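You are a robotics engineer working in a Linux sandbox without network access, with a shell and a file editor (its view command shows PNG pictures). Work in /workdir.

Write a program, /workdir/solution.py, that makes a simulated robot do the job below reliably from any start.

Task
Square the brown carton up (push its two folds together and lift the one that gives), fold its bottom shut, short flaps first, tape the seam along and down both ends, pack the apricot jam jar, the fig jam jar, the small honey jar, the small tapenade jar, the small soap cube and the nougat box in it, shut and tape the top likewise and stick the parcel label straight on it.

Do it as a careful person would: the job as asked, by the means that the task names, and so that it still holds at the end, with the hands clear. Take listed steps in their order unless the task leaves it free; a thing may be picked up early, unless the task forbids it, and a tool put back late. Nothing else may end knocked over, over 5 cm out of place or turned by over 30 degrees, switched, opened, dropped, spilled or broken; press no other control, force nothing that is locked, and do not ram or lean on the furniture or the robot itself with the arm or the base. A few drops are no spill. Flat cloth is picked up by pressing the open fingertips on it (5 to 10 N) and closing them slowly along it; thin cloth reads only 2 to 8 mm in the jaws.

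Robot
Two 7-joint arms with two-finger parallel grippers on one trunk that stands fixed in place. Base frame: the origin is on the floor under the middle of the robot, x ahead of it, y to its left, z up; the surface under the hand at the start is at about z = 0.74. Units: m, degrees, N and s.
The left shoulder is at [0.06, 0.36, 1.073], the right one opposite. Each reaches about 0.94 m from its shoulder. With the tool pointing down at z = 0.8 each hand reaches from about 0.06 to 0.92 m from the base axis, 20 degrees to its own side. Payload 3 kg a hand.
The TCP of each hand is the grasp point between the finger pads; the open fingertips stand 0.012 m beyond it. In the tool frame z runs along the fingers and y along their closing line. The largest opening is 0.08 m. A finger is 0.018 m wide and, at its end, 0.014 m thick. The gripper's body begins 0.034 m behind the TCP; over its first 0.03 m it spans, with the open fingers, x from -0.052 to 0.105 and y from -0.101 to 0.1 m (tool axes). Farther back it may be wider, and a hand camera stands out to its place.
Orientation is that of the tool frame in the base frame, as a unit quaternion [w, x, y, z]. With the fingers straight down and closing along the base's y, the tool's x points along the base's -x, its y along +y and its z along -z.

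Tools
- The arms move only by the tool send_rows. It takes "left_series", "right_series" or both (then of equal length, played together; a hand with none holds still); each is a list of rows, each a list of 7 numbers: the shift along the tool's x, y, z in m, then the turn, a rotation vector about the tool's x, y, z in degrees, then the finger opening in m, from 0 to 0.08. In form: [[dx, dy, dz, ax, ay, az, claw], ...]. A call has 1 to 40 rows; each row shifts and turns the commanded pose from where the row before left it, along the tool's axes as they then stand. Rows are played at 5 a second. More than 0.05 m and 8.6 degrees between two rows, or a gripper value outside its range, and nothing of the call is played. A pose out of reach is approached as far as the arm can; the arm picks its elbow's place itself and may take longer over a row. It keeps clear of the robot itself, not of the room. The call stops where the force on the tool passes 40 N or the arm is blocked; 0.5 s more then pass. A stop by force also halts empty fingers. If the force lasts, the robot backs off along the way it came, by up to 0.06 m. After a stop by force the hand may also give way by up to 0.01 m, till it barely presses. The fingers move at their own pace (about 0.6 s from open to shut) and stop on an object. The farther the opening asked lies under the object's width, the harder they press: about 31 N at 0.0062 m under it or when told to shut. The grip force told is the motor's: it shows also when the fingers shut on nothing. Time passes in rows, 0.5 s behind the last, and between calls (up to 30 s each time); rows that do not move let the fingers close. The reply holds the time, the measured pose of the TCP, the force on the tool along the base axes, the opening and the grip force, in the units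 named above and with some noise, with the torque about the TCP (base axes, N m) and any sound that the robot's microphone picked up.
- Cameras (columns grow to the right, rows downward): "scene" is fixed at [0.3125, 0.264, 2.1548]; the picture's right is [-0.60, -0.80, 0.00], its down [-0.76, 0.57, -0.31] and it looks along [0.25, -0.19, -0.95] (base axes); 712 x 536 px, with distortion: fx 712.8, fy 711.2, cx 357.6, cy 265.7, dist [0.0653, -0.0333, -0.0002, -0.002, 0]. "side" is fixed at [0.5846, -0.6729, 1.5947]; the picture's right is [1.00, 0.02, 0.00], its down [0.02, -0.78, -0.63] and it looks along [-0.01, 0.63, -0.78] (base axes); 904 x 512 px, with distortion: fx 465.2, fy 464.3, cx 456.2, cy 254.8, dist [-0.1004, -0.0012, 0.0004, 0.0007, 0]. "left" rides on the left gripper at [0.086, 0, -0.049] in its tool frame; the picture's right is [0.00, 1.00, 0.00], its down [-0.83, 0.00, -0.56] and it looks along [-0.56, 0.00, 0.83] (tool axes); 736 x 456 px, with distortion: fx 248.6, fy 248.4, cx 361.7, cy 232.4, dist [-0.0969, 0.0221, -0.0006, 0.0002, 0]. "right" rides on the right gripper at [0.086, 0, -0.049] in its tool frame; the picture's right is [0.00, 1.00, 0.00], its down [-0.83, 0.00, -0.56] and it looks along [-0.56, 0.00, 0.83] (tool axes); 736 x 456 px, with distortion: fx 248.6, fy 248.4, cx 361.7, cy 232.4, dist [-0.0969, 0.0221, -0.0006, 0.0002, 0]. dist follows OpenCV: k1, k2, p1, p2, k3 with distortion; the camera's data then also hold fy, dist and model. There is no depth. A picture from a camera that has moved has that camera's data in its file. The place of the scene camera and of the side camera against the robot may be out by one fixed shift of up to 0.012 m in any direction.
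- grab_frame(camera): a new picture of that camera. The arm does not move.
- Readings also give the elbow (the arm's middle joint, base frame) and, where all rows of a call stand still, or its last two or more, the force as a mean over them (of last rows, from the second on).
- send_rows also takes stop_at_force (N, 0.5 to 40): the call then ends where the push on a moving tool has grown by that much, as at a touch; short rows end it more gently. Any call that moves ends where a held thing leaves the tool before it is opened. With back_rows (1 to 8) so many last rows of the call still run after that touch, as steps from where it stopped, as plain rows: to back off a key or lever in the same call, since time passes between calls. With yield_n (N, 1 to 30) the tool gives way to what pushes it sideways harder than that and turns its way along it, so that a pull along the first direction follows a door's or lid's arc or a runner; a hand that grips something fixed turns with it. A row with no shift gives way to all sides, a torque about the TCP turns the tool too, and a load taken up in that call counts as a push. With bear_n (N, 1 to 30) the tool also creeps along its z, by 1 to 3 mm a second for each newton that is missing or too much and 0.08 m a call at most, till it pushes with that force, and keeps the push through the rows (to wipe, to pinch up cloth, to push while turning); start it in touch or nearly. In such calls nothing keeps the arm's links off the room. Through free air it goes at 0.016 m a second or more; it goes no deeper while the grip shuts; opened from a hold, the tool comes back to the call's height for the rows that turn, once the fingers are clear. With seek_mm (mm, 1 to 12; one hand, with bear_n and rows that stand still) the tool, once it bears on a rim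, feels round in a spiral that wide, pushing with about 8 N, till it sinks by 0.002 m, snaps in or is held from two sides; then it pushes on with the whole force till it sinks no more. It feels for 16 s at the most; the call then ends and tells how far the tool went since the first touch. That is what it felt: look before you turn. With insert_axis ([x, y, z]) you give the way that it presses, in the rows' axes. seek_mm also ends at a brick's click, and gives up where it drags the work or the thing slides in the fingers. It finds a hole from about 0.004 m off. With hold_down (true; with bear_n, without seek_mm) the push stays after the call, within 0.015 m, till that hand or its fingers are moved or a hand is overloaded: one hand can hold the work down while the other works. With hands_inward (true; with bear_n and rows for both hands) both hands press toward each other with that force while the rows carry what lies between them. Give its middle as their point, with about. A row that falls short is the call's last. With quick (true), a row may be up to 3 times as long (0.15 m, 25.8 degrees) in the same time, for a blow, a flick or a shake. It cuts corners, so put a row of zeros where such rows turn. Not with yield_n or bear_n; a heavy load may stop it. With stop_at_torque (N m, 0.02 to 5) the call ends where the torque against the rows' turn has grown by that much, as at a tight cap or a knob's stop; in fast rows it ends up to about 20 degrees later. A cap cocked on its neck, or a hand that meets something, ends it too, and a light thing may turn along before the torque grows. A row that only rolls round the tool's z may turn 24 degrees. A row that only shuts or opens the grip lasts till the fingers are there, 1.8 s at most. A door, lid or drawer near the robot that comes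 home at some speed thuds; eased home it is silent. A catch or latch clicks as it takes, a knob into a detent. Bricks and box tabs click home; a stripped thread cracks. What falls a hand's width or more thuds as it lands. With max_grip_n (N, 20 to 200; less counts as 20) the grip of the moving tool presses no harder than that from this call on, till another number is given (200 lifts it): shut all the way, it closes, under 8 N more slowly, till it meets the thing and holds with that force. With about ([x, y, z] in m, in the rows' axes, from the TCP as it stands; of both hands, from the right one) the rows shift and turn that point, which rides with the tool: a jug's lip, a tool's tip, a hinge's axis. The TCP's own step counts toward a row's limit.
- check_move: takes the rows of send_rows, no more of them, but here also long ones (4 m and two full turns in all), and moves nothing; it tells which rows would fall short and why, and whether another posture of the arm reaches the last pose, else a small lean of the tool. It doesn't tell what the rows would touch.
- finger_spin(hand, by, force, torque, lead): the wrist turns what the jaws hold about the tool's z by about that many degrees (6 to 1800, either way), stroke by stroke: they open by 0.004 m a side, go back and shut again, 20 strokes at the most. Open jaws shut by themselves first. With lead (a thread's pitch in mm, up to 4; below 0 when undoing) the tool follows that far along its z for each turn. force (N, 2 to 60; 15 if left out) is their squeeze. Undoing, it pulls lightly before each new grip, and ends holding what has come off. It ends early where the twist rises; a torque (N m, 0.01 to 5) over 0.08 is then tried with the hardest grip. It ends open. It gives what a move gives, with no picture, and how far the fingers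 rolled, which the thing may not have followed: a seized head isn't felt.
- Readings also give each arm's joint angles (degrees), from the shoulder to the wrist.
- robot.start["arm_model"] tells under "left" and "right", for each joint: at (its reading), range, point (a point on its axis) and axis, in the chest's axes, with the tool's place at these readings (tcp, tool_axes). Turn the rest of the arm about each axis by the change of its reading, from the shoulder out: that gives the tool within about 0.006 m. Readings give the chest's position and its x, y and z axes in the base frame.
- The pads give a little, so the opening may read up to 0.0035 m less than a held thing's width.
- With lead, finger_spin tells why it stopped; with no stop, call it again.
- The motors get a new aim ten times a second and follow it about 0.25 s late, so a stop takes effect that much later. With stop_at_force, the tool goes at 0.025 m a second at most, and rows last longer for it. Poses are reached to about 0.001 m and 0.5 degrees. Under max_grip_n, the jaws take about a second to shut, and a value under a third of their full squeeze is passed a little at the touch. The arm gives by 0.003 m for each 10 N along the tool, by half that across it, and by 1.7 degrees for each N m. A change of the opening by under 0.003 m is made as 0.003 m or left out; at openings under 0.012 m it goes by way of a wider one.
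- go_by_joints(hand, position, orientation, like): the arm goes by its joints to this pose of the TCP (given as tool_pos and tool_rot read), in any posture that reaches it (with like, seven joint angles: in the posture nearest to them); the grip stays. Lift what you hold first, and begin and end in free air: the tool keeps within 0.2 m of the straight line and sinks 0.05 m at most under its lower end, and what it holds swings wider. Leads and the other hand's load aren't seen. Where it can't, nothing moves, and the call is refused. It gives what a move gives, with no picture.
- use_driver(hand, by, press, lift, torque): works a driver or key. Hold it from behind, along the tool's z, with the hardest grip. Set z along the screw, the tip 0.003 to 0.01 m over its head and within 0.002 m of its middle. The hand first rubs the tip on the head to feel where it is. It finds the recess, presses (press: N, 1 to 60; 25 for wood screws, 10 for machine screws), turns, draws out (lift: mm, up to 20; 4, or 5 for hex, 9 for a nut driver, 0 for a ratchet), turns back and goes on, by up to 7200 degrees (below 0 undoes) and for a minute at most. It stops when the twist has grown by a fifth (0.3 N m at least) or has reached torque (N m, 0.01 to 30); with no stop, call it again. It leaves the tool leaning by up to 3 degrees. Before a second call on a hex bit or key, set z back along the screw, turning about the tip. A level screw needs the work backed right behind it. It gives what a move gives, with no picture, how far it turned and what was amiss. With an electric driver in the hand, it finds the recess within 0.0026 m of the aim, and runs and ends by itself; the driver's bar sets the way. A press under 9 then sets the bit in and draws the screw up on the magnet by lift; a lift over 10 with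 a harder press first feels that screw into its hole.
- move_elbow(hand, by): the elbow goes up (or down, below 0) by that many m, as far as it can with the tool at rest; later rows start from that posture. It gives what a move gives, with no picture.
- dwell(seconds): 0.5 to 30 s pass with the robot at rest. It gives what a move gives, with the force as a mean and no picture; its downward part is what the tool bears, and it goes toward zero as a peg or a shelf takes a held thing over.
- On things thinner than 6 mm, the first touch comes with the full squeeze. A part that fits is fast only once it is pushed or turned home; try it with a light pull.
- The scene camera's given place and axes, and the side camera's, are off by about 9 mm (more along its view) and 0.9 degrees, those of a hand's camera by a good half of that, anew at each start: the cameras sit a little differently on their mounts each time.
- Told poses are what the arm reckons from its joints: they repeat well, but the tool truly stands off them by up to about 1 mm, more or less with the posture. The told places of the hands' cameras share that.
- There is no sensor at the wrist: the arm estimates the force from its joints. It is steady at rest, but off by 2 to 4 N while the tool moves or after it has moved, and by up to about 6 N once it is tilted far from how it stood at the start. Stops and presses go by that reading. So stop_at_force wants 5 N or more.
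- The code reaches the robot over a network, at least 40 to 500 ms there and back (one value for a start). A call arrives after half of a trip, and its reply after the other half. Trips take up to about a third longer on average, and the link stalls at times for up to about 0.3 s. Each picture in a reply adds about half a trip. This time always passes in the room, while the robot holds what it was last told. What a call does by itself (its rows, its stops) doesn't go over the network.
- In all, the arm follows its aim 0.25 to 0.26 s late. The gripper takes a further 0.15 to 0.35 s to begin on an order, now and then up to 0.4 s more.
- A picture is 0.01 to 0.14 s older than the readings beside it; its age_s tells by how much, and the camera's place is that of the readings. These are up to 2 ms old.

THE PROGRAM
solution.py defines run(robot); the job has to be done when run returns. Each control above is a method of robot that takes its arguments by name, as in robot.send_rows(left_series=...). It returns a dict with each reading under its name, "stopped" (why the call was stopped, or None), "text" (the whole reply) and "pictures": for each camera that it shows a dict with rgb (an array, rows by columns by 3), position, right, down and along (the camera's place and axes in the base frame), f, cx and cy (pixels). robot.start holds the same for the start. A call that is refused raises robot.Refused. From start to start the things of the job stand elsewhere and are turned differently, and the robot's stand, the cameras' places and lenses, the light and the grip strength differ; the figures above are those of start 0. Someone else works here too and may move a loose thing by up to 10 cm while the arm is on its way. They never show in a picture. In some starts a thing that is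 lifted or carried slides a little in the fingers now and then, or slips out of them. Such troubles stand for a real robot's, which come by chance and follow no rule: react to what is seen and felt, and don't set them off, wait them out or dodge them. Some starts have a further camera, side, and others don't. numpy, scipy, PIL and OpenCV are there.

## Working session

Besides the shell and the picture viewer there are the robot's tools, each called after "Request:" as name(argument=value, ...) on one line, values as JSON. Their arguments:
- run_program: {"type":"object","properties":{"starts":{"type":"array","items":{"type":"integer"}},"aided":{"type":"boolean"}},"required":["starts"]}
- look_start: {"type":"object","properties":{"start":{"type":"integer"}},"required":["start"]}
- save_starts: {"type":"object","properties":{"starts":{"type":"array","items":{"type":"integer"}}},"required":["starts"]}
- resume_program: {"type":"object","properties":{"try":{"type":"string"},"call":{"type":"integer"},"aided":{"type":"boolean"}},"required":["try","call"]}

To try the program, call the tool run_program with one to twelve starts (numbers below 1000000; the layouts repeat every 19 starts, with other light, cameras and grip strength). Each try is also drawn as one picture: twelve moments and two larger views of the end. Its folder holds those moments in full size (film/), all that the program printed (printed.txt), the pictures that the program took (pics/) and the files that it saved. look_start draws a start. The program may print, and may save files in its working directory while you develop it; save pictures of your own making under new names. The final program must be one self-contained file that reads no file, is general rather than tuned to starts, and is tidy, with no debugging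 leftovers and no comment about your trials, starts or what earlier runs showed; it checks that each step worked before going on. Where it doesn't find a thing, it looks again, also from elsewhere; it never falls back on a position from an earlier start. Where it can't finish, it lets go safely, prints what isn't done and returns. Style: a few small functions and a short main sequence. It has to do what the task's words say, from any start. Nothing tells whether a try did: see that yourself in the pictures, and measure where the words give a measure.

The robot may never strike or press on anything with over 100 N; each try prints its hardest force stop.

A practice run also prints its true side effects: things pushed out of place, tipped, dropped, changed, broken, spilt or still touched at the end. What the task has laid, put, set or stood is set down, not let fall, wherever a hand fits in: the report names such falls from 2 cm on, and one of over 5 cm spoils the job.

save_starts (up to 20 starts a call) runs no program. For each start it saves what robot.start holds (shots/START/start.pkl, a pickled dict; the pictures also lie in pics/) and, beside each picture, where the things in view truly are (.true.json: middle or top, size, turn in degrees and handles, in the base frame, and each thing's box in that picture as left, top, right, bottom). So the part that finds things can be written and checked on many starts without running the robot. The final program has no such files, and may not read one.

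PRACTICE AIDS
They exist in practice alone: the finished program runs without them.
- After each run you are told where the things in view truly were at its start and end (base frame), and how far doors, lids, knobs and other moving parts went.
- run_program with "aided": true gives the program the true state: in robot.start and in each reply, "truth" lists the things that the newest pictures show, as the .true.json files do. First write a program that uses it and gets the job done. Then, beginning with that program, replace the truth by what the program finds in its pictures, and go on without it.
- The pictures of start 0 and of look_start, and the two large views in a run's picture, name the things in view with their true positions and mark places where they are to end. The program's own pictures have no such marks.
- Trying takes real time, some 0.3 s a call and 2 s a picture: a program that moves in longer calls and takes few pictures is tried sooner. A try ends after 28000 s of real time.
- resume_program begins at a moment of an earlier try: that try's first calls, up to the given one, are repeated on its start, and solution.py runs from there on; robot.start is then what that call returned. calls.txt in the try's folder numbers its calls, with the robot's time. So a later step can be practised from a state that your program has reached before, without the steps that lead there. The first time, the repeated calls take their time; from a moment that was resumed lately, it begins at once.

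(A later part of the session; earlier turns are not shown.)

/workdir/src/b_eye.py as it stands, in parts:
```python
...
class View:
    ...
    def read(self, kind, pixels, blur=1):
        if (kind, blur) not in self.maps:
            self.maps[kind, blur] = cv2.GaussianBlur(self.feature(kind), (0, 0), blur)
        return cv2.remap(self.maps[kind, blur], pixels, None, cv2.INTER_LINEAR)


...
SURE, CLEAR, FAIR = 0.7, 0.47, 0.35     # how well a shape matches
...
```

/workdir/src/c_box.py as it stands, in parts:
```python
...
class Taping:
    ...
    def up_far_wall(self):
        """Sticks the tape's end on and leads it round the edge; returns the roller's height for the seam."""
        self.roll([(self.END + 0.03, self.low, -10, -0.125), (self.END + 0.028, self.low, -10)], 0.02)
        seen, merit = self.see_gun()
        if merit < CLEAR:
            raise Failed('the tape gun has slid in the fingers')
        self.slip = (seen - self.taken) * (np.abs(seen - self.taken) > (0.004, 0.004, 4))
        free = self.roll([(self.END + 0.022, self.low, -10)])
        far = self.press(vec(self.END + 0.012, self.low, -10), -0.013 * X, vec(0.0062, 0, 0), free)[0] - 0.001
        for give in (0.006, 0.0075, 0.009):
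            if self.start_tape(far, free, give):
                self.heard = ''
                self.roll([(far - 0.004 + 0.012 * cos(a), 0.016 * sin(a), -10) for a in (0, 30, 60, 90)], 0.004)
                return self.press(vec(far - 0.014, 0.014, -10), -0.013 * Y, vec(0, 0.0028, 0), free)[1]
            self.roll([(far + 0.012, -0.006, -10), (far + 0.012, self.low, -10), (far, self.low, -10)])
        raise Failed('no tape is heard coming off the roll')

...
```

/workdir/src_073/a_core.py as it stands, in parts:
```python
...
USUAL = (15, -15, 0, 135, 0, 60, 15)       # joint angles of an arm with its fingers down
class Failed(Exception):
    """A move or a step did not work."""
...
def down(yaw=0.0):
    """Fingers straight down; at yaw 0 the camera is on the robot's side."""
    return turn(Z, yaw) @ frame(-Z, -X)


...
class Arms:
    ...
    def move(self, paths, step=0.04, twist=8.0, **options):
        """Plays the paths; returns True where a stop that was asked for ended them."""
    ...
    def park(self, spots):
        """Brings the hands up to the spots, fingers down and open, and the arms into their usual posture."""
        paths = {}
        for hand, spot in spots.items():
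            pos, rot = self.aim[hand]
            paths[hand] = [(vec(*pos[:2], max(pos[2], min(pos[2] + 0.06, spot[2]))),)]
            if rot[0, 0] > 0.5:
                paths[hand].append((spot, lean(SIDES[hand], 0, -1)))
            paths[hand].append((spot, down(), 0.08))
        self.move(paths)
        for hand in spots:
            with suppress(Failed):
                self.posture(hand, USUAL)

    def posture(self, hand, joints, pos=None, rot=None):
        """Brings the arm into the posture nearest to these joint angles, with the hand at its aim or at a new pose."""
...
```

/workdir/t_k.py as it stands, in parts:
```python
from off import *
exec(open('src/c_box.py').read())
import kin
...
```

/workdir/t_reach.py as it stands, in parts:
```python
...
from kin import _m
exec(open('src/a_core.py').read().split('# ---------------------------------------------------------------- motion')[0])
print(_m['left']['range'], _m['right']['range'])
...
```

```bash
cd /workdir; grep -n 'FAIR, \|SURE =\|SURE,' src/b_eye.py | head; grep -h 'gun seen' runs/074_start219/log.txt; grep -h 'gun seen' runs/06[789]*/log.txt runs/070*/log.txt 2>/dev/null | awk '{print $NF}' | paste - - | sort -k2 -n | head -12; cat runs/073_start219/printed.txt; cat t_check.py t_pack.py | head -70
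```

```text
95:SURE, CLEAR, FAIR = 0.7, 0.47, 0.35     # how well a shape matches
   > gun seen -147,4,-156 0.28654957
0.73765135	0.57714045
0.5122304	0.5987379
0.73032683	0.61522645
0.7051159	0.6184876
0.66989756	0.65357965
0.6328161	0.65435827
0.81852007	0.6789948
0.7939589	0.68251586
0.65604335	0.68425506
0.6695643	0.6853898
0.70207757	0.6910155
0.84128577	0.6948318
Trouble: stopped in row 9 (right hand): the force on the tool passed its limit at 43 N (the readings are from after the stop); the commanded pose is now the measured one
Trouble: the fingers did not find the handle of the tape gun
Stopped, as the tape gun does not get back to its place. Not done: shut and tape the bottom; turn the carton over; pack the goods; fold the top; shut and tape the top; stick the label on; take the hands clear
import sys,cv2,numpy as np,json,glob
from off import *
from multiprocessing import Pool
run=sys.argv[1]
def one(s):
    fs=sorted(glob.glob(f'runs/{run}_start{s}/pics/*.png'),key=lambda f:int(f.split('/')[-1].split('_')[0]))
    J=[json.load(open(f[:-3]+'json')) for f in fs]
    cal={h:[loadpic(f) for f in fs if h in f.split('/')[-1] and int(f.split('/')[-1].split('_')[0])>0][:7] for h in HANDS}
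    err={h:mount_error(cal[h]) for h in HANDS}
    def V(i): return View(loadpic(fs[i]),err['left' if 'left' in fs[i].split('/')[-1] else 'right'])
    idx=[i for i,(f,j) in enumerate(zip(fs,J)) if f.endswith('left.png') and abs(np.degrees(np.arctan2(j['along'][1],j['along'][0]))+25)<1.0 and abs(j['along'][2]+0.826)<0.01 and i+1<len(fs) and J[i+1]['along'][1]>0.2]
    out={}
    for i in idx:
        top=J[i]['position'][2]<1.08; h=ON_BOTTOM if top else ON_FLAPS
        p=vec(*J[i]['position']); g=vec(p[0]+0.086*cos(25)+0.18,p[1]-0.086*sin(25)-0.2,0)
        pose,m=fit([V(i-2),V(i-1)],box_shape(h,SHUT),g,(0.04,0.04,10)); box=Box(*pose,SHUT,h); r=[]
        for k,end in ((i,-HALF_LONG-0.0015),(i+1,HALF_LONG+0.0015)):
            v=V(k); g=np.array([[box.at(end,a,-u) for a in np.arange(-0.05,0.05,0.001)] for u in np.arange(-0.005,0.1,0.001)])
            im=cv2.remap(v.rgb[...,::-1].copy(),v.pixels(g),None,cv2.INTER_CUBIC); im=np.clip(im*(110/im.mean()),0,255).astype(np.uint8)
            im=cv2.resize(im,(130,156))
            for q in range(0,100,10): cv2.line(im,(0,int((q+5)*1.5)),(8 if q%50 else 20,int((q+5)*1.5)),(0,255,0),1)
            cv2.putText(im,f'{s}{"T" if top else "B"}',(70,150),0,0.45,(0,255,0),1); r.append(im)
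        if not top: r.append(plan(V(i-2),box))
        out[top]=r
    if True in out:
        pose,m=fit([V(-2),V(-1)],box_shape(ON_BOTTOM,SHUT),vec(*box[:3]),(0.04,0.04,10)); out[True].append(plan(V(-1),Box(*pose,SHUT,ON_BOTTOM)))
    z=[np.zeros((156,130,3),np.uint8)]*3
    return np.hstack(out.get(False,z)+out.get(True,z))
def plan(v,box):
    g=np.array([[box.at(-u,-a) for a in np.arange(-0.09,0.09,0.001)] for u in np.arange(-0.108,0.108,0.001)])
    im=cv2.remap(v.rgb[...,::-1].copy(),v.pixels(g),None,cv2.INTER_CUBIC); return cv2.resize(np.clip(im*(110/im.mean()),0,255).astype(np.uint8),(130,156),interpolation=cv2.INTER_AREA)
with Pool(4) as P: rows=P.map(one,sys.argv[2:])
cv2.imwrite('m.png',grid(rows,2))
import sys,cv2,numpy as np,json,glob
from lib import *
run=sys.argv[1]; o=[]
for s in sys.argv[2:]:
    fs=sorted(glob.glob(f'runs/{run}_start{s}/pics/*left.png'),key=lambda f:int(f.split('/')[-1].split('_')[0]))
    J=[json.load(open(f[:-3]+'json')) for f in fs]
    idx=[i for i,j in enumerate(J) if abs(j['position'][2]-(0.998+0.049))<0.004 and abs(j['along'][1])<0.02 and j['position'][1]<0.1 and 0.43<j['position'][0]<0.53]
    c=loadpic(fs[idx[-1]]); p=c['position']; x,y=p[0]+0.096,p[1]
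    im=top(c,0.8,x-0.13,x+0.13,y-0.11,y+0.11,0.001)[...,::-1].copy(); im=np.clip(im*(90/im.mean()),0,255).astype(np.uint8)
    cv2.putText(im,f'{s} n={len(idx)}',(5,18),0,0.55,(0,255,0),2); o.append(im[:258,:218])
cv2.imwrite('m.png',grid(o,6))
```

```bash
cd /workdir; python - <<'E'
import re
p='src/a_core.py'; s=open(p).read()
old="""        self.move(paths)
        for hand in spots:
            with suppress(Failed):
                self.posture(hand, USUAL)
"""
new="""        with suppress(OutOfReach):      # a wound-up wrist gets there by its joints
            self.move(paths)
        for hand, spot in spots.items():
            self.aim[hand] = spot, down()
            with suppress(Failed):
                self.posture(hand, USUAL)
"""
assert old in s; open(p,'w').write(s.replace(old,new))
p='src/c_box.py'; s=open(p).read()
old="""        if merit < CLEAR:
            raise Failed('the tape gun has slid"""
assert old in s; open(p,'w').write(s.replace(old,old.replace('CLEAR','FAIR')))
E
grep -n 'park(' src/*.py; cp e_full.py e.py; ./B clean; timeout 500 python fake.py 2>&1 | tail -5
```

```text
src/a_core.py:156:    def park(self, spots):
src/a_core.py:184:        self.park({h: vec(0.45, 0, 1.08) + 0.28 * SIDES[h] for h in hands or HANDS})
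src/d_job.py:75:        arms.park({h: vec(guesses[0].x - back, guesses[0].y, max(top + 0.17, 1.04)) + aside * SIDES[h] for h in hands})
UNDEFINED hand in top
UNDEFINED side in top
UNDEFINED form in top
UNDEFINED angle in top
unused ['flat_shape', 'run']
Trouble: the carton slides away from the roller
Trouble: the carton slides away from the roller
Trouble: the carton slides away from the roller
Stopped, as the tape does not lie as it should. Not done: shut and tape the bottom; turn the carton over; pack the goods; fold the top; shut and tape the top; stick the label on; take the hands clear
712.6999999999992 82
```

```bash
cd /workdir; grep -n 'flat_shape' solution.py; grep -n '#D\|note(\|inhand\|snap(' solution.py; cp solution.py solution_076.py; rm -rf src_076; cp -r src src_076; wc solution.py
```

```text
403:def flat_shape(angle):
501:         **{form: flat_shape(angle) for form, angle in FLAT.items()}}
 1392  9189 71854 solution.py
```

Request:
run_program(starts=[138,139,140,141,142,143,144,145,146,147,149,150])

```text
start 138: the program ran to its end; ended at 1054 s after 450 calls; force stops 0; side effects: none; picture: runs/076_start138/film.png
truly, at the start (base frame, m): brown carton middle [0.607, 0.107, 0.741], turned -69.0 degrees; apricot jam jar middle [0.794, 0.37, 0.774], turned 91.0 degrees; brown carton inside top [0.568, 0.093, 0.813], turned -69.0 degrees; fig jam jar middle [0.792, 0.452, 0.774], turned 91.0 degrees; small honey jar middle [0.709, 0.369, 0.774], turned 91.0 degrees; small tapenade jar middle [0.707, 0.451, 0.774], turned 91.0 degrees; small soap cube middle [0.879, 0.372, 0.767], turned 91.0 degrees; nougat box middle [0.877, 0.454, 0.765], turned 91.0 degrees; parcel label middle [0.733, -0.415, 0.815], turned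 -88.0 degrees; brown carton back bottom flap middle [0.579, -0.053, 0.75], turned to 0.0 degrees (shut 90.0, open 0.0); brown carton front bottom flap middle [0.53, 0.078, 0.741], turned to 0.0 degrees (shut 90.0, open 0.0); brown carton left bottom flap middle [0.522, 0.108, 0.747], turned to 0.0 degrees (shut 90.0, open 0.0); brown carton back wall middle [0.657, -0.024, 0.75], turned to 178.0 degrees (shut 90.0, open 0.0); goods tray middle [0.793, 0.411, 0.748], turned 91.0 degrees; brown carton right wall middle [0.667, -0.052, 0.744], turned to 2.0 degrees (shut 90.0, open 0.0); brown carton left wall middle [0.597, 0.136, 0.747], turned to 2.0 degrees (shut 90.0, open 0.0)
truly, at the end (base frame, m): brown carton middle [0.569, 0.051, 0.789], turned 1.0 degrees; apricot jam jar middle [0.64, -0.05, 0.775], turned 91.0 degrees; brown carton inside top [0.57, -0.02, 0.747], turned 1.0 degrees; fig jam jar middle [0.638, 0.017, 0.775], turned 93.0 degrees; small honey jar middle [0.505, -0.052, 0.775], turned 92.0 degrees; small tapenade jar middle [0.502, 0.015, 0.775], turned 92.0 degrees; small soap cube middle [0.565, -0.052, 0.765], turned 91.0 degrees; nougat box middle [0.566, 0.016, 0.763], turned 91.0 degrees; parcel label middle [0.569, 0.006, 0.838], turned -89.0 degrees; brown carton back top flap middle [0.57, -0.057, 0.836], turned to 90.1 degrees (shut 90.0, open 0.0); brown carton left top flap middle [0.504, -0.021, 0.833], turned to 89.9 degrees (shut 90.0, open 0.0); brown carton back wall middle [0.571, -0.092, 0.789], turned to 90.0 degrees (shut 90.0, open 0.0); brown carton front top flap middle [0.569, 0.016, 0.836], turned to 90.2 degrees (shut 90.0, open 0.0); green tape gun middle [0.651, -0.258, 0.769], turned 4.0 degrees; brown carton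 left wall middle [0.468, -0.022, 0.789], turned to 90.0 degrees (shut 90.0, open 0.0); brown carton right top flap middle [0.636, -0.02, 0.833], turned to 89.9 degrees (shut 90.0, open 0.0)
truly, parts that move: brown carton back bottom flap turns from 90 (shut) to 0 (open) degrees: 0 at the start, -56.8 to 90.3 on the way, 90 at the end; brown carton front bottom flap turns from 90 (shut) to 0 (open) degrees: 0 at the start, -56.8 to 90.3 on the way, 90 at the end; brown carton left bottom flap turns from 90 (shut) to 0 (open) degrees: 0 at the start, 0 to 102.7 on the way, 89.7 at the end; brown carton back wall turns from 90 (shut) to 0 (open) degrees: 178 at the start, 45.5 to 178 on the way, 90 at the end; brown carton right wall turns from 90 (shut) to 0 (open) degrees: 2 at the start, 2 to 134.5 on the way, 90 at the end; brown carton left wall turns from 90 (shut) to 0 (open) degrees: 2 at the start, 2 to 134.5 on the way, 90 at the end; brown carton left top flap turns from 90 (shut) to 0 (open) degrees: 0 at the start, -98.4 to 111.7 on the way, 89.9 at the end; brown carton front top flap turns from 90 (shut) to 0 (open) degrees: 0 at the start, -146.5 to 90.3 on the way, 90.2 at the end
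Trouble: stopped in row 8 (left hand): the held thing left the tool; the commanded pose is now the measured one
Trouble: a pose was out of reach

start 139: the program ran to its end; ended at 952 s after 426 calls; force stops 0; side effects: none; picture: runs/076_start139/film.png
truly, at the start (base frame, m): brown carton middle [0.562, -0.103, 0.741], turned -71.0 degrees; apricot jam jar middle [0.667, 0.182, 0.774], turned 12.0 degrees; brown carton inside top [0.523, -0.117, 0.813], turned -71.0 degrees; fig jam jar middle [0.747, 0.199, 0.774], turned 12.0 degrees; small honey jar middle [0.649, 0.265, 0.774], turned 12.0 degrees; small tapenade jar middle [0.729, 0.282, 0.774], turned 12.0 degrees; small soap cube middle [0.685, 0.099, 0.767], turned 12.0 degrees; nougat box middle [0.765, 0.116, 0.765], turned 12.0 degrees; parcel label middle [0.653, -0.568, 0.815], turned -73.0 degrees; brown carton back wall middle [0.608, -0.235, 0.75], turned to 178.0 degrees (shut 90.0, open 0.0); brown carton back bottom flap middle [0.53, -0.262, 0.75], turned to 0.0 degrees (shut 90.0, open 0.0); brown carton back top flap middle [0.687, -0.208, 0.75], turned to 0.0 degrees (shut 90.0, open 0.0); brown carton right bottom flap middle [0.543, -0.29, 0.744], turned to -0.0 degrees (shut 90.0, open 0.0); brown carton left wall middle [0.552, -0.075, 0.747], turned to 2.0 degrees (shut 90.0, open 0.0); brown carton front bottom flap middle [0.484, -0.13, 0.741], turned to 0.0 degrees (shut 90.0, open 0.0); brown carton front top flap middle [0.641, -0.076, 0.741], turned to 0.0 degrees (shut 90.0, open 0.0)
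truly, at the end (base frame, m): brown carton middle [0.573, -0.01, 0.789], turned -1.0 degrees; apricot jam jar middle [0.642, -0.111, 0.775], turned 9.0 degrees; brown carton inside top [0.572, -0.082, 0.747], turned -1.0 degrees; fig jam jar middle [0.642, -0.045, 0.775], turned 10.0 degrees; small honey jar middle [0.503, -0.109, 0.775], turned 9.0 degrees; small tapenade jar middle [0.508, -0.044, 0.775], turned 9.0 degrees; small soap cube middle [0.575, -0.112, 0.765], turned -1.0 degrees; nougat box middle [0.575, -0.045, 0.763], turned -1.0 degrees; parcel label middle [0.562, -0.055, 0.838], turned -91.0 degrees; brown carton back top flap middle [0.573, -0.118, 0.836], turned to 90.1 degrees (shut 90.0, open 0.0); brown carton left top flap middle [0.507, -0.081, 0.833], turned to 89.9 degrees (shut 90.0, open 0.0); brown carton back wall middle [0.573, -0.154, 0.789], turned to 90.7 degrees (shut 90.0, open 0.0); brown carton left wall middle [0.472, -0.081, 0.789], turned to 89.3 degrees (shut 90.0, open 0.0); brown carton front top flap middle [0.573, -0.046, 0.836], turned to 90.2 degrees (shut 90.0, open 0.0); brown carton right top flap middle [0.639, -0.083, 0.833], turned to 89.9 degrees (shut 90.0, open 0.0); green tape gun middle [0.606, -0.399, 0.769], turned 3.0 degrees
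truly, parts that move: brown carton back wall turns from 90 (shut) to 0 (open) degrees: 178 at the start, 45.9 to 178 on the way, 90.7 at the end; brown carton back bottom flap turns from 90 (shut) to 0 (open) degrees: 0 at the start, -56.5 to 90.3 on the way, 90 at the end; brown carton back top flap turns from 90 (shut) to 0 (open) degrees: 0 at the start, -122.1 to 90.3 on the way, 90.1 at the end; brown carton right bottom flap turns from 90 (shut) to 0 (open) degrees: -0 at the start, -0 to 102.9 on the way, 89.7 at the end; brown carton left wall turns from 90 (shut) to 0 (open) degrees: 2 at the start, 2 to 134.1 on the way, 89.3 at the end; brown carton front bottom flap turns from 90 (shut) to 0 (open) degrees: 0 at the start, -56.7 to 90.3 on the way, 90 at the end; brown carton front top flap turns from 90 (shut) to 0 (open) degrees: 0 at the start, -146 to 90.3 on the way, 90.2 at the end; brown carton left bottom flap turns from 90 (shut) to 0 (open) degrees: 0 at the start, 0 to 102.7 on the way, 89.7 at the end

start 140: the program ran to its end; ended at 1074 s after 423 calls; force stops 0; side effects: none; picture: runs/076_start140/film.png
truly, at the start (base frame, m): brown carton middle [0.631, 0.037, 0.741], turned -103.0 degrees; apricot jam jar middle [0.714, 0.342, 0.774], turned -22.0 degrees; brown carton inside top [0.59, 0.046, 0.813], turned -103.0 degrees; fig jam jar middle [0.79, 0.311, 0.774], turned -22.0 degrees; small honey jar middle [0.746, 0.421, 0.774], turned -22.0 degrees; small tapenade jar middle [0.822, 0.39, 0.774], turned -22.0 degrees; small soap cube middle [0.682, 0.263, 0.767], turned -22.0 degrees; nougat box middle [0.758, 0.233, 0.765], turned -22.0 degrees; parcel label middle [0.714, -0.51, 0.815],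 turned -90.0 degrees; brown carton back wall middle [0.599, -0.1, 0.75], turned to 178.0 degrees (shut 90.0, open 0.0); brown carton back bottom flap middle [0.518, -0.081, 0.75], turned to 0.0 degrees (shut 90.0, open 0.0); brown carton back top flap middle [0.679, -0.118, 0.75], turned to 0.0 degrees (shut 90.0, open 0.0); green tape gun middle [0.659, -0.355, 0.769], turned 0.0 degrees; brown carton front bottom flap middle [0.55, 0.056, 0.741], turned to 0.0 degrees (shut 90.0, open 0.0); brown carton left wall middle [0.637, 0.066, 0.747], turned to 2.0 degrees (shut 90.0, open 0.0); brown carton front top flap middle [0.711, 0.018, 0.741], turned to 0.0 degrees (shut 90.0, open 0.0)
truly, at the end (base frame, m): brown carton middle [0.57, 0.05, 0.789], turned -1.0 degrees; apricot jam jar middle [0.635, -0.054, 0.775], turned -25.0 degrees; brown carton inside top [0.569, -0.022, 0.747], turned -1.0 degrees; fig jam jar middle [0.637, 0.013, 0.775], turned -24.0 degrees; small honey jar middle [0.499, -0.051, 0.775], turned -24.0 degrees; small tapenade jar middle [0.499, 0.016, 0.775], turned -24.0 degrees; small soap cube middle [0.568, -0.053, 0.765], turned -1.0 degrees; parcel label middle [0.56, 0.004, 0.838], turned -91.0 degrees; brown carton back top flap middle [0.57, -0.058, 0.836], turned to 90.1 degrees (shut 90.0, open 0.0); brown carton left top flap middle [0.503, -0.021, 0.833], turned to 89.9 degrees (shut 90.0, open 0.0); brown carton back wall middle [0.569, -0.094, 0.789], turned to 90.7 degrees (shut 90.0, open 0.0); brown carton front top flap middle [0.569, 0.014, 0.836], turned to 90.3 degrees (shut 90.0, open 0.0); brown carton left wall middle [0.468, -0.02, 0.789], turned to 89.3 degrees (shut 90.0, open 0.0); green tape gun middle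 [0.66, -0.35, 0.769], turned 2.0 degrees; brown carton right top flap middle [0.635, -0.024, 0.833], turned to 89.9 degrees (shut 90.0, open 0.0); brown carton back bottom flap middle [0.57, -0.058, 0.741], turned to 90.0 degrees (shut 90.0, open 0.0)
truly, parts that move: brown carton back wall turns from 90 (shut) to 0 (open) degrees: 178 at the start, 45.7 to 178 on the way, 90.7 at the end; brown carton back bottom flap turns from 90 (shut) to 0 (open) degrees: 0 at the start, -57.2 to 90.3 on the way, 90 at the end; brown carton back top flap turns from 90 (shut) to 0 (open) degrees: 0 at the start, -124.2 to 90.3 on the way, 90.1 at the end; brown carton front bottom flap turns from 90 (shut) to 0 (open) degrees: 0 at the start, -56.7 to 90.3 on the way, 90 at the end; brown carton left wall turns from 90 (shut) to 0 (open) degrees: 2 at the start, 2 to 134.3 on the way, 89.3 at the end; brown carton front top flap turns from 90 (shut) to 0 (open) degrees: 0 at the start, -145.6 to 90.3 on the way, 90.3 at the end; brown carton left bottom flap turns from 90 (shut) to 0 (open) degrees: 0 at the start, 0 to 102.7 on the way, 89.7 at the end; brown carton right bottom flap turns from 90 (shut) to 0 (open) degrees: -0 at the start, -0 to 102.8 on the way, 89.7 at the end
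Trouble: the fingers did not find the nougat box

start 141: the program ran to its end; ended at 944 s after 417 calls; force stops 0; side effects: none; picture: runs/076_start141/film.png
truly, at the start (base frame, m): apricot jam jar middle [0.632, 0.468, 0.774], turned -106.0 degrees; brown carton inside top [0.646, 0.152, 0.813], turned -126.0 degrees; fig jam jar middle [0.61, 0.39, 0.774], turned -106.0 degrees; small honey jar middle [0.714, 0.445, 0.774], turned -106.0 degrees; small tapenade jar middle [0.692, 0.367, 0.774], turned -106.0 degrees; small soap cube middle [0.55, 0.491, 0.767], turned -106.0 degrees; nougat box middle [0.528, 0.413, 0.765], turned -106.0 degrees; parcel label middle [0.69, -0.404, 0.815], turned -97.0 degrees; brown carton back wall middle [0.598, 0.014, 0.75], turned to 178.0 degrees (shut 90.0, open 0.0); brown carton right wall middle [0.581, -0.011, 0.744], turned to 2.0 degrees (shut 90.0, open 0.0); brown carton back bottom flap middle [0.531, 0.063, 0.75], turned to 0.0 degrees (shut 90.0, open 0.0); brown carton right bottom flap middle [0.516, 0.036, 0.744], turned to -0.0 degrees (shut 90.0, open 0.0); brown carton back top flap middle [0.665, -0.035, 0.75], turned to 0.0 degrees (shut 90.0, open 0.0); brown carton right top flap middle [0.645, -0.057, 0.744], turned to -0.0 degrees (shut 90.0, open 0.0); brown carton front bottom flap middle [0.613, 0.176, 0.741], turned to 0.0 degrees (shut 90.0, open 0.0); brown carton left wall middle [0.698, 0.152, 0.747], turned to 2.0 degrees (shut 90.0, open 0.0)
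truly, at the end (base frame, m): brown carton middle [0.57, 0.053, 0.789], turned -1.0 degrees; apricot jam jar middle [0.624, -0.048, 0.775], turned -106.0 degrees; brown carton inside top [0.569, -0.019, 0.747], turned -1.0 degrees; fig jam jar middle [0.64, 0.017, 0.775], turned -104.0 degrees; small soap cube middle [0.571, -0.051, 0.765], turned -90.0 degrees; nougat box middle [0.571, 0.019, 0.763], turned -91.0 degrees; parcel label middle [0.567, 0.005, 0.838], turned -91.0 degrees; brown carton back top flap middle [0.569, -0.055, 0.836], turned to 90.1 degrees (shut 90.0, open 0.0); brown carton left top flap middle [0.503, -0.017, 0.833], turned to 89.9 degrees (shut 90.0, open 0.0); brown carton back wall middle [0.569, -0.09, 0.789], turned to 90.6 degrees (shut 90.0, open 0.0); brown carton front top flap middle [0.569, 0.017, 0.836], turned to 90.3 degrees (shut 90.0, open 0.0); green tape gun middle [0.637, -0.236, 0.769], turned 5.0 degrees; brown carton left wall middle [0.468, -0.017, 0.789], turned to 89.4 degrees (shut 90.0, open 0.0); brown carton right top flap middle [0.635, -0.02, 0.833], turned to 89.9 degrees (shut 90.0, open 0.0); goods tray middle [0.621, 0.429, 0.748], turned -106.0 degrees; brown carton back bottom flap middle [0.569, -0.055, 0.741], turned to 90.0 degrees (shut 90.0, open 0.0)
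truly, parts that move: brown carton back wall turns from 90 (shut) to 0 (open) degrees: 178 at the start, 46 to 178 on the way, 90.6 at the end; brown carton right wall turns from 90 (shut) to 0 (open) degrees: 2 at the start, 2 to 134 on the way, 89.4 at the end; brown carton back bottom flap turns from 90 (shut) to 0 (open) degrees: 0 at the start, -56.8 to 90.3 on the way, 90 at the end; brown carton right bottom flap turns from 90 (shut) to 0 (open) degrees: -0 at the start, -0 to 102.8 on the way, 89.7 at the end; brown carton back top flap turns from 90 (shut) to 0 (open) degrees: 0 at the start, -123.9 to 90.3 on the way, 90.1 at the end; brown carton right top flap turns from 90 (shut) to 0 (open) degrees: -0 at the start, -98.4 to 113 on the way, 89.9 at the end; brown carton front bottom flap turns from 90 (shut) to 0 (open) degrees: 0 at the start, -56.9 to 90.3 on the way, 90 at the end; brown carton left wall turns from 90 (shut) to 0 (open) degrees: 2 at the start, 2 to 102.4 on the way, 89.4 at the end

start 142: the program ran to its end; ended at 1156 s after 518 calls; force stops 0; side effects: none; picture: runs/076_start142/film.png
truly, at the start (base frame, m): brown carton middle [0.587, 0.035, 0.741], turned -69.0 degrees; apricot jam jar middle [0.591, 0.319, 0.774], turned 69.0 degrees; brown carton inside top [0.547, 0.02, 0.813], turned -69.0 degrees; fig jam jar middle [0.62, 0.395, 0.774], turned 69.0 degrees; small honey jar middle [0.512, 0.348, 0.774], turned 69.0 degrees; small tapenade jar middle [0.541, 0.425, 0.774], turned 69.0 degrees; small soap cube middle [0.671, 0.289, 0.767], turned 69.0 degrees; nougat box middle [0.7, 0.365, 0.765], turned 69.0 degrees; parcel label middle [0.612, -0.463, 0.815], turned -83.0 degrees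; brown carton back wall middle [0.636, -0.096, 0.75], turned to 178.0 degrees (shut 90.0, open 0.0); brown carton right wall middle [0.647, -0.124, 0.744], turned to 2.0 degrees (shut 90.0, open 0.0); brown carton back top flap middle [0.714, -0.067, 0.75], turned to 0.0 degrees (shut 90.0, open 0.0); goods tray middle [0.606, 0.357, 0.748], turned 69.0 degrees; brown carton back bottom flap middle [0.559, -0.125, 0.75], turned to 0.0 degrees (shut 90.0, open 0.0); brown carton right bottom flap middle [0.573, -0.152, 0.744], turned to -0.0 degrees (shut 90.0, open 0.0); green tape gun middle [0.597, -0.309, 0.769], turned 0.0 degrees
truly, at the end (base frame, m): brown carton middle [0.573, 0.05, 0.789], turned -1.0 degrees; apricot jam jar middle [0.63, -0.054, 0.775], turned 69.0 degrees; brown carton inside top [0.572, -0.021, 0.747], turned -1.0 degrees; fig jam jar middle [0.642, 0.013, 0.775], turned 69.0 degrees; small honey jar middle [0.502, -0.052, 0.775], turned 68.0 degrees; small tapenade jar middle [0.504, 0.013, 0.775], turned 68.0 degrees; small soap cube middle [0.573, -0.056, 0.765], turned 90.0 degrees; nougat box middle [0.573, 0.014, 0.763], turned 89.0 degrees; parcel label middle [0.564, 0.007, 0.838], turned -91.0 degrees; brown carton back top flap middle [0.572, -0.057, 0.836], turned to 90.0 degrees (shut 90.0, open 0.0); green tape gun middle [0.594, -0.308, 0.769], turned 2.0 degrees; brown carton left top flap middle [0.506, -0.02, 0.833], turned to 89.7 degrees (shut 90.0, open 0.0); brown carton back wall middle [0.572, -0.093, 0.789], turned to 90.4 degrees (shut 90.0, open 0.0); goods tray middle [0.606, 0.357, 0.748], turned 69.0 degrees; brown carton front top flap middle [0.572, 0.015, 0.836], turned to 90.1 degrees (shut 90.0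, open 0.0); brown carton left wall middle [0.47, -0.02, 0.789], turned to 89.6 degrees (shut 90.0, open 0.0)
truly, parts that move: brown carton back wall turns from 90 (shut) to 0 (open) degrees: 178 at the start, 46.1 to 178 on the way, 90.4 at the end; brown carton right wall turns from 90 (shut) to 0 (open) degrees: 2 at the start, 2 to 133.9 on the way, 89.6 at the end; brown carton back top flap turns from 90 (shut) to 0 (open) degrees: 0 at the start, -124.3 to 90.3 on the way, 90 at the end; brown carton back bottom flap turns from 90 (shut) to 0 (open) degrees: 0 at the start, -57.1 to 90.3 on the way, 90 at the end; brown carton right bottom flap turns from 90 (shut) to 0 (open) degrees: -0 at the start, -0 to 102.7 on the way, 89.7 at the end; brown carton left bottom flap turns from 90 (shut) to 0 (open) degrees: 0 at the start, 0 to 102.6 on the way, 89.7 at the end; brown carton left wall turns from 90 (shut) to 0 (open) degrees: 2 at the start, 2 to 104.5 on the way, 89.6 at the end; brown carton left top flap turns from 90 (shut) to 0 (open) degrees: 0 at the start, -99.3 to 112.4 on the way, 89.7 at the end

start 143: the program ran to its end; ended at 970 s after 421 calls; force stops 0; side effects: none; picture: runs/076_start143/film.png
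truly, at the start (base frame, m): brown carton middle [0.607, 0.088, 0.741], turned -99.0 degrees; apricot jam jar middle [0.74, 0.41, 0.774], turned -137.0 degrees; brown carton inside top [0.566, 0.094, 0.813], turned -99.0 degrees; fig jam jar middle [0.68, 0.355, 0.774], turned -137.0 degrees; small honey jar middle [0.798, 0.348, 0.774], turned -137.0 degrees; small tapenade jar middle [0.737, 0.292, 0.774], turned -137.0 degrees; small soap cube middle [0.683, 0.473, 0.767], turned -137.0 degrees; nougat box middle [0.622, 0.417, 0.765], turned -137.0 degrees; parcel label middle [0.636, -0.415, 0.815], turned -82.0 degrees; brown carton back bottom flap middle [0.503, -0.038, 0.75], turned to 0.0 degrees (shut 90.0, open 0.0); brown carton right bottom flap middle [0.502, -0.068, 0.744], turned to -0.0 degrees (shut 90.0, open 0.0); brown carton back wall middle [0.585, -0.051, 0.75], turned to 178.0 degrees (shut 90.0, open 0.0); brown carton right wall middle [0.58, -0.081, 0.744], turned to 2.0 degrees (shut 90.0, open 0.0); brown carton front bottom flap middle [0.525, 0.101, 0.741], turned to 0.0 degrees (shut 90.0, open 0.0); brown carton back top flap middle [0.667, -0.064, 0.75], turned to 0.0 degrees (shut 90.0, open 0.0); brown carton left bottom flap middle [0.533, 0.13, 0.747], turned to 0.0 degrees (shut 90.0, open 0.0)
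truly, at the end (base frame, m): brown carton middle [0.571, 0.055, 0.789], turned -1.0 degrees; apricot jam jar middle [0.638, -0.048, 0.775], turned -136.0 degrees; brown carton inside top [0.57, -0.017, 0.747], turned -1.0 degrees; fig jam jar middle [0.641, 0.02, 0.775], turned -137.0 degrees; small honey jar middle [0.502, -0.045, 0.775], turned -137.0 degrees; small tapenade jar middle [0.503, 0.02, 0.775], turned -136.0 degrees; small soap cube middle [0.57, -0.048, 0.765], turned 180.0 degrees; nougat box middle [0.571, 0.019, 0.763], turned 180.0 degrees; parcel label middle [0.562, 0.01, 0.838], turned -90.0 degrees; brown carton back top flap middle [0.57, -0.053, 0.836], turned to 90.1 degrees (shut 90.0, open 0.0); brown carton left top flap middle [0.504, -0.016, 0.833], turned to 89.9 degrees (shut 90.0, open 0.0); brown carton back wall middle [0.57, -0.088, 0.789], turned to 90.4 degrees (shut 90.0, open 0.0); green tape gun middle [0.615, -0.221, 0.769], turned -7.0 degrees; brown carton front top flap middle [0.57, 0.019, 0.836], turned to 90.2 degrees (shut 90.0, open 0.0); brown carton left wall middle [0.469, -0.016, 0.789], turned to 89.6 degrees (shut 90.0, open 0.0); label feeder middle [0.662, -0.411, 0.777], turned -82.0 degrees
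truly, parts that move: brown carton back bottom flap turns from 90 (shut) to 0 (open) degrees: 0 at the start, -57.6 to 90.3 on the way, 90 at the end; brown carton right bottom flap turns from 90 (shut) to 0 (open) degrees: -0 at the start, -0 to 103 on the way, 89.7 at the end; brown carton back wall turns from 90 (shut) to 0 (open) degrees: 178 at the start, 45.9 to 178 on the way, 90.4 at the end; brown carton right wall turns from 90 (shut) to 0 (open) degrees: 2 at the start, 2 to 134.1 on the way, 89.6 at the end; brown carton front bottom flap turns from 90 (shut) to 0 (open) degrees: 0 at the start, -56.7 to 90.3 on the way, 90 at the end; brown carton back top flap turns from 90 (shut) to 0 (open) degrees: 0 at the start, -123.6 to 90.3 on the way, 90.1 at the end; brown carton left bottom flap turns from 90 (shut) to 0 (open) degrees: 0 at the start, 0 to 102.7 on the way, 89.7 at the end; brown carton left wall turns from 90 (shut) to 0 (open) degrees: 2 at the start, 2 to 105.4 on the way, 89.6 at the end

start 144: the program ran to its end; ended at 990 s after 425 calls; force stops 0; side effects: none; picture: runs/076_start144/film.png
truly, at the start (base frame, m): brown carton middle [0.611, 0.073, 0.741], turned -16.0 degrees; apricot jam jar middle [0.775, 0.374, 0.774], turned -108.0 degrees; brown carton inside top [0.599, 0.033, 0.813], turned -16.0 degrees; fig jam jar middle [0.75, 0.296, 0.774], turned -108.0 degrees; small honey jar middle [0.856, 0.348, 0.774], turned -108.0 degrees; small tapenade jar middle [0.831, 0.27, 0.774], turned -108.0 degrees; small soap cube middle [0.694, 0.4, 0.767], turned -108.0 degrees; nougat box middle [0.669, 0.321, 0.765], turned -108.0 degrees; parcel label middle [0.674, -0.517, 0.815], turned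 -78.0 degrees; brown carton left bottom flap middle [0.56, 0.005, 0.747], turned to 0.0 degrees (shut 90.0, open 0.0); brown carton left top flap middle [0.604, 0.158, 0.747], turned to 0.0 degrees (shut 90.0, open 0.0); brown carton front bottom flap middle [0.588, -0.006, 0.741], turned to 0.0 degrees (shut 90.0, open 0.0); brown carton front top flap middle [0.634, 0.153, 0.741], turned to 0.0 degrees (shut 90.0, open 0.0); brown carton left wall middle [0.582, 0.082, 0.747], turned to 2.0 degrees (shut 90.0, open 0.0); goods tray middle [0.763, 0.335, 0.748], turned -108.0 degrees; brown carton back bottom flap middle [0.723, -0.045, 0.75], turned to 0.0 degrees (shut 90.0, open 0.0)
truly, at the end (base frame, m): brown carton middle [0.57, 0.051, 0.789], turned 0.0 degrees; apricot jam jar middle [0.639, -0.049, 0.775], turned -107.0 degrees; brown carton inside top [0.57, -0.02, 0.747], turned 0.0 degrees; fig jam jar middle [0.639, 0.017, 0.775], turned -106.0 degrees; small honey jar middle [0.499, -0.049, 0.775], turned -109.0 degrees; small tapenade jar middle [0.501, 0.014, 0.775], turned -108.0 degrees; small soap cube middle [0.569, -0.052, 0.765], turned -89.0 degrees; nougat box middle [0.57, 0.016, 0.763], turned -89.0 degrees; parcel label middle [0.559, 0.004, 0.838], turned -91.0 degrees; brown carton back top flap middle [0.57, -0.057, 0.836], turned to 90.1 degrees (shut 90.0, open 0.0); brown carton left top flap middle [0.504, -0.021, 0.833], turned to 89.9 degrees (shut 90.0, open 0.0); brown carton back wall middle [0.57, -0.092, 0.789], turned to 90.3 degrees (shut 90.0, open 0.0); brown carton front top flap middle [0.57, 0.016, 0.836], turned to 90.3 degrees (shut 90.0, open 0.0); green tape gun middle [0.649, -0.296, 0.769], turned 1.0 degrees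; brown carton left wall middle [0.468, -0.021, 0.789], turned to 89.7 degrees (shut 90.0, open 0.0); brown carton right top flap middle [0.636, -0.02, 0.833], turned to 89.9 degrees (shut 90.0, open 0.0)
truly, parts that move: brown carton left bottom flap turns from 90 (shut) to 0 (open) degrees: 0 at the start, 0 to 102.7 on the way, 89.7 at the end; brown carton left top flap turns from 90 (shut) to 0 (open) degrees: 0 at the start, -99.3 to 113.3 on the way, 89.9 at the end; brown carton front bottom flap turns from 90 (shut) to 0 (open) degrees: 0 at the start, -56.4 to 90.3 on the way, 90 at the end; brown carton front top flap turns from 90 (shut) to 0 (open) degrees: 0 at the start, -145 to 90.3 on the way, 90.3 at the end; brown carton left wall turns from 90 (shut) to 0 (open) degrees: 2 at the start, 2 to 134.5 on the way, 89.7 at the end; brown carton back bottom flap turns from 90 (shut) to 0 (open) degrees: 0 at the start, -58.3 to 90.3 on the way, 90 at the end; brown carton back top flap turns from 90 (shut) to 0 (open) degrees: 0 at the start, -124 to 90.3 on the way, 90.1 at the end; brown carton back wall turns from 90 (shut) to 0 (open) degrees: 178 at the start, 45.5 to 178 on the way, 90.3 at the end

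start 145: the program ran to its end; ended at 976 s after 421 calls; force stops 0; side effects: none; picture: runs/076_start145/film.png
truly, at the start (base frame, m): brown carton middle [0.572, -0.003, 0.741], turned -95.0 degrees; apricot jam jar middle [0.705, 0.26, 0.774], turned -100.0 degrees; brown carton inside top [0.53, 0.001, 0.813], turned -95.0 degrees; fig jam jar middle [0.691, 0.179, 0.774], turned -100.0 degrees; small honey jar middle [0.789, 0.245, 0.774], turned -100.0 degrees; small tapenade jar middle [0.774, 0.165, 0.774], turned -100.0 degrees; small soap cube middle [0.621, 0.275, 0.767], turned -100.0 degrees; nougat box middle [0.607, 0.194, 0.765], turned -100.0 degrees; parcel label middle [0.636, -0.512, 0.815], turned -83.0 degrees; goods tray middle [0.698, 0.22, 0.748], turned -100.0 degrees; brown carton back top flap middle [0.642, -0.15, 0.75], turned to 0.0 degrees (shut 90.0, open 0.0); brown carton back wall middle [0.559, -0.143, 0.75], turned to 178.0 degrees (shut 90.0, open 0.0); brown carton right wall middle [0.557, -0.173, 0.744], turned to 2.0 degrees (shut 90.0, open 0.0); green tape gun middle [0.581, -0.331, 0.769], turned -2.0 degrees; brown carton front top flap middle [0.655, -0.011, 0.741], turned to 0.0 degrees (shut 90.0, open 0.0); brown carton back bottom flap middle [0.477, -0.135, 0.75], turned to 0.0 degrees (shut 90.0, open 0.0)
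truly, at the end (base frame, m): brown carton middle [0.568, 0.033, 0.789], turned 0.0 degrees; apricot jam jar middle [0.638, -0.066, 0.775], turned -98.0 degrees; brown carton inside top [0.568, -0.039, 0.747], turned 0.0 degrees; fig jam jar middle [0.635, 0.0, 0.775], turned -98.0 degrees; small honey jar middle [0.501, -0.068, 0.775], turned -98.0 degrees; small tapenade jar middle [0.5, -0.004, 0.775], turned -98.0 degrees; small soap cube middle [0.57, -0.069, 0.765], turned -90.0 degrees; nougat box middle [0.569, -0.002, 0.763], turned -89.0 degrees; parcel label middle [0.559, -0.011, 0.838], turned -89.0 degrees; brown carton back top flap middle [0.57, -0.075, 0.836], turned to 90.1 degrees (shut 90.0, open 0.0); brown carton left top flap middle [0.503, -0.039, 0.833], turned to 89.9 degrees (shut 90.0, open 0.0); green tape gun middle [0.583, -0.325, 0.769], turned 0.0 degrees; brown carton back wall middle [0.57, -0.11, 0.789], turned to 90.6 degrees (shut 90.0, open 0.0); brown carton left wall middle [0.467, -0.04, 0.789], turned to 89.4 degrees (shut 90.0, open 0.0); brown carton front top flap middle [0.568, -0.003, 0.836], turned to 90.2 degrees (shut 90.0, open 0.0); brown carton right top flap middle [0.635, -0.038, 0.833], turned to 89.9 degrees (shut 90.0, open 0.0)
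truly, parts that move: brown carton back top flap turns from 90 (shut) to 0 (open) degrees: 0 at the start, -125.1 to 90.3 on the way, 90.1 at the end; brown carton back wall turns from 90 (shut) to 0 (open) degrees: 178 at the start, 45.6 to 178 on the way, 90.6 at the end; brown carton right wall turns from 90 (shut) to 0 (open) degrees: 2 at the start, 2 to 134.4 on the way, 89.4 at the end; brown carton front top flap turns from 90 (shut) to 0 (open) degrees: 0 at the start, -146.8 to 90.3 on the way, 90.2 at the end; brown carton back bottom flap turns from 90 (shut) to 0 (open) degrees: 0 at the start, -57.4 to 90.3 on the way, 90 at the end; brown carton right bottom flap turns from 90 (shut) to 0 (open) degrees: -0 at the start, -0 to 103.1 on the way, 89.7 at the end; brown carton left bottom flap turns from 90 (shut) to 0 (open) degrees: 0 at the start, 0 to 102.7 on the way, 89.7 at the end; brown carton right top flap turns from 90 (shut) to 0 (open) degrees: -0 at the start, -98.8 to 114.2 on the way, 89.9 at the end
Trouble: stopped in row 7 (right hand): the held thing left the tool; the commanded pose is now the measured one

start 146: the program ran to its end; ended at 1018 s after 409 calls; force stops 0; side effects: none; picture: runs/076_start146/film.png
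truly, at the start (base frame, m): brown carton middle [0.579, 0.154, 0.741], turned -90.0 degrees; apricot jam jar middle [0.694, 0.478, 0.774], turned -47.0 degrees; brown carton inside top [0.537, 0.154, 0.813], turned -90.0 degrees; fig jam jar middle [0.75, 0.419, 0.774], turned -47.0 degrees; small honey jar middle [0.756, 0.537, 0.774], turned -47.0 degrees; small tapenade jar middle [0.812, 0.477, 0.774], turned -47.0 degrees; small soap cube middle [0.632, 0.42, 0.767], turned -47.0 degrees; nougat box middle [0.688, 0.36, 0.765], turned -47.0 degrees; parcel label middle [0.64, -0.364, 0.815], turned -76.0 degrees; brown carton back wall middle [0.58, 0.014, 0.75], turned to 178.0 degrees (shut 90.0, open 0.0); brown carton back bottom flap middle [0.497, 0.013, 0.75], turned to 0.0 degrees (shut 90.0, open 0.0); brown carton right wall middle [0.58, -0.016, 0.744], turned to 2.0 degrees (shut 90.0, open 0.0); brown carton right bottom flap middle [0.501, -0.017, 0.744], turned to -0.0 degrees (shut 90.0, open 0.0); brown carton back top flap middle [0.663, 0.015, 0.75], turned to 0.0 degrees (shut 90.0, open 0.0); brown carton right top flap middle [0.66, -0.015, 0.744], turned to -0.0 degrees (shut 90.0, open 0.0); brown carton front bottom flap middle [0.496, 0.153, 0.741], turned to 0.0 degrees (shut 90.0, open 0.0)
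truly, at the end (base frame, m): brown carton middle [0.573, 0.085, 0.789], turned -1.0 degrees; apricot jam jar middle [0.641, -0.016, 0.775], turned -46.0 degrees; brown carton inside top [0.572, 0.014, 0.747], turned -1.0 degrees; fig jam jar middle [0.642, 0.049, 0.775], turned -46.0 degrees; small honey jar middle [0.504, -0.015, 0.775], turned -47.0 degrees; small tapenade jar middle [0.51, 0.052, 0.775], turned -46.0 degrees; small soap cube middle [0.573, -0.017, 0.765], turned -90.0 degrees; nougat box middle [0.575, 0.051, 0.763], turned -91.0 degrees; parcel label middle [0.565, 0.04, 0.838], turned -91.0 degrees; brown carton front top flap middle [0.572, 0.05, 0.836], turned to 90.2 degrees (shut 90.0, open 0.0); brown carton left top flap middle [0.506, 0.015, 0.833], turned to 89.9 degrees (shut 90.0, open 0.0); brown carton back top flap middle [0.572, -0.022, 0.836], turned to 90.1 degrees (shut 90.0, open 0.0); green tape gun middle [0.623, -0.199, 0.769], turned 0.0 degrees; label feeder middle [0.665, -0.358, 0.777], turned -76.0 degrees; brown carton back wall middle [0.572, -0.058, 0.789], turned to 90.4 degrees (shut 90.0, open 0.0); brown carton left wall middle [0.471, 0.015, 0.789], turned to 89.6 degrees (shut 90.0, open 0.0)
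truly, parts that move: brown carton back wall turns from 90 (shut) to 0 (open) degrees: 178 at the start, 45.1 to 178 on the way, 90.4 at the end; brown carton back bottom flap turns from 90 (shut) to 0 (open) degrees: 0 at the start, -57 to 90.3 on the way, 90 at the end; brown carton right wall turns from 90 (shut) to 0 (open) degrees: 2 at the start, 2 to 134.9 on the way, 89.6 at the end; brown carton right bottom flap turns from 90 (shut) to 0 (open) degrees: -0 at the start, -0 to 102.8 on the way, 89.7 at the end; brown carton back top flap turns from 90 (shut) to 0 (open) degrees: 0 at the start, -123.7 to 90.3 on the way, 90.1 at the end; brown carton right top flap turns from 90 (shut) to 0 (open) degrees: -0 at the start, -99 to 112.9 on the way, 89.9 at the end; brown carton front bottom flap turns from 90 (shut) to 0 (open) degrees: 0 at the start, -57.2 to 90.3 on the way, 90 at the end; brown carton left bottom flap turns from 90 (shut) to 0 (open) degrees: 0 at the start, 0 to 102.7 on the way, 89.7 at the end

start 147: the program ran to its end; ended at 1339 s after 520 calls; force stops 0; side effects: none; picture: runs/076_start147/film.png
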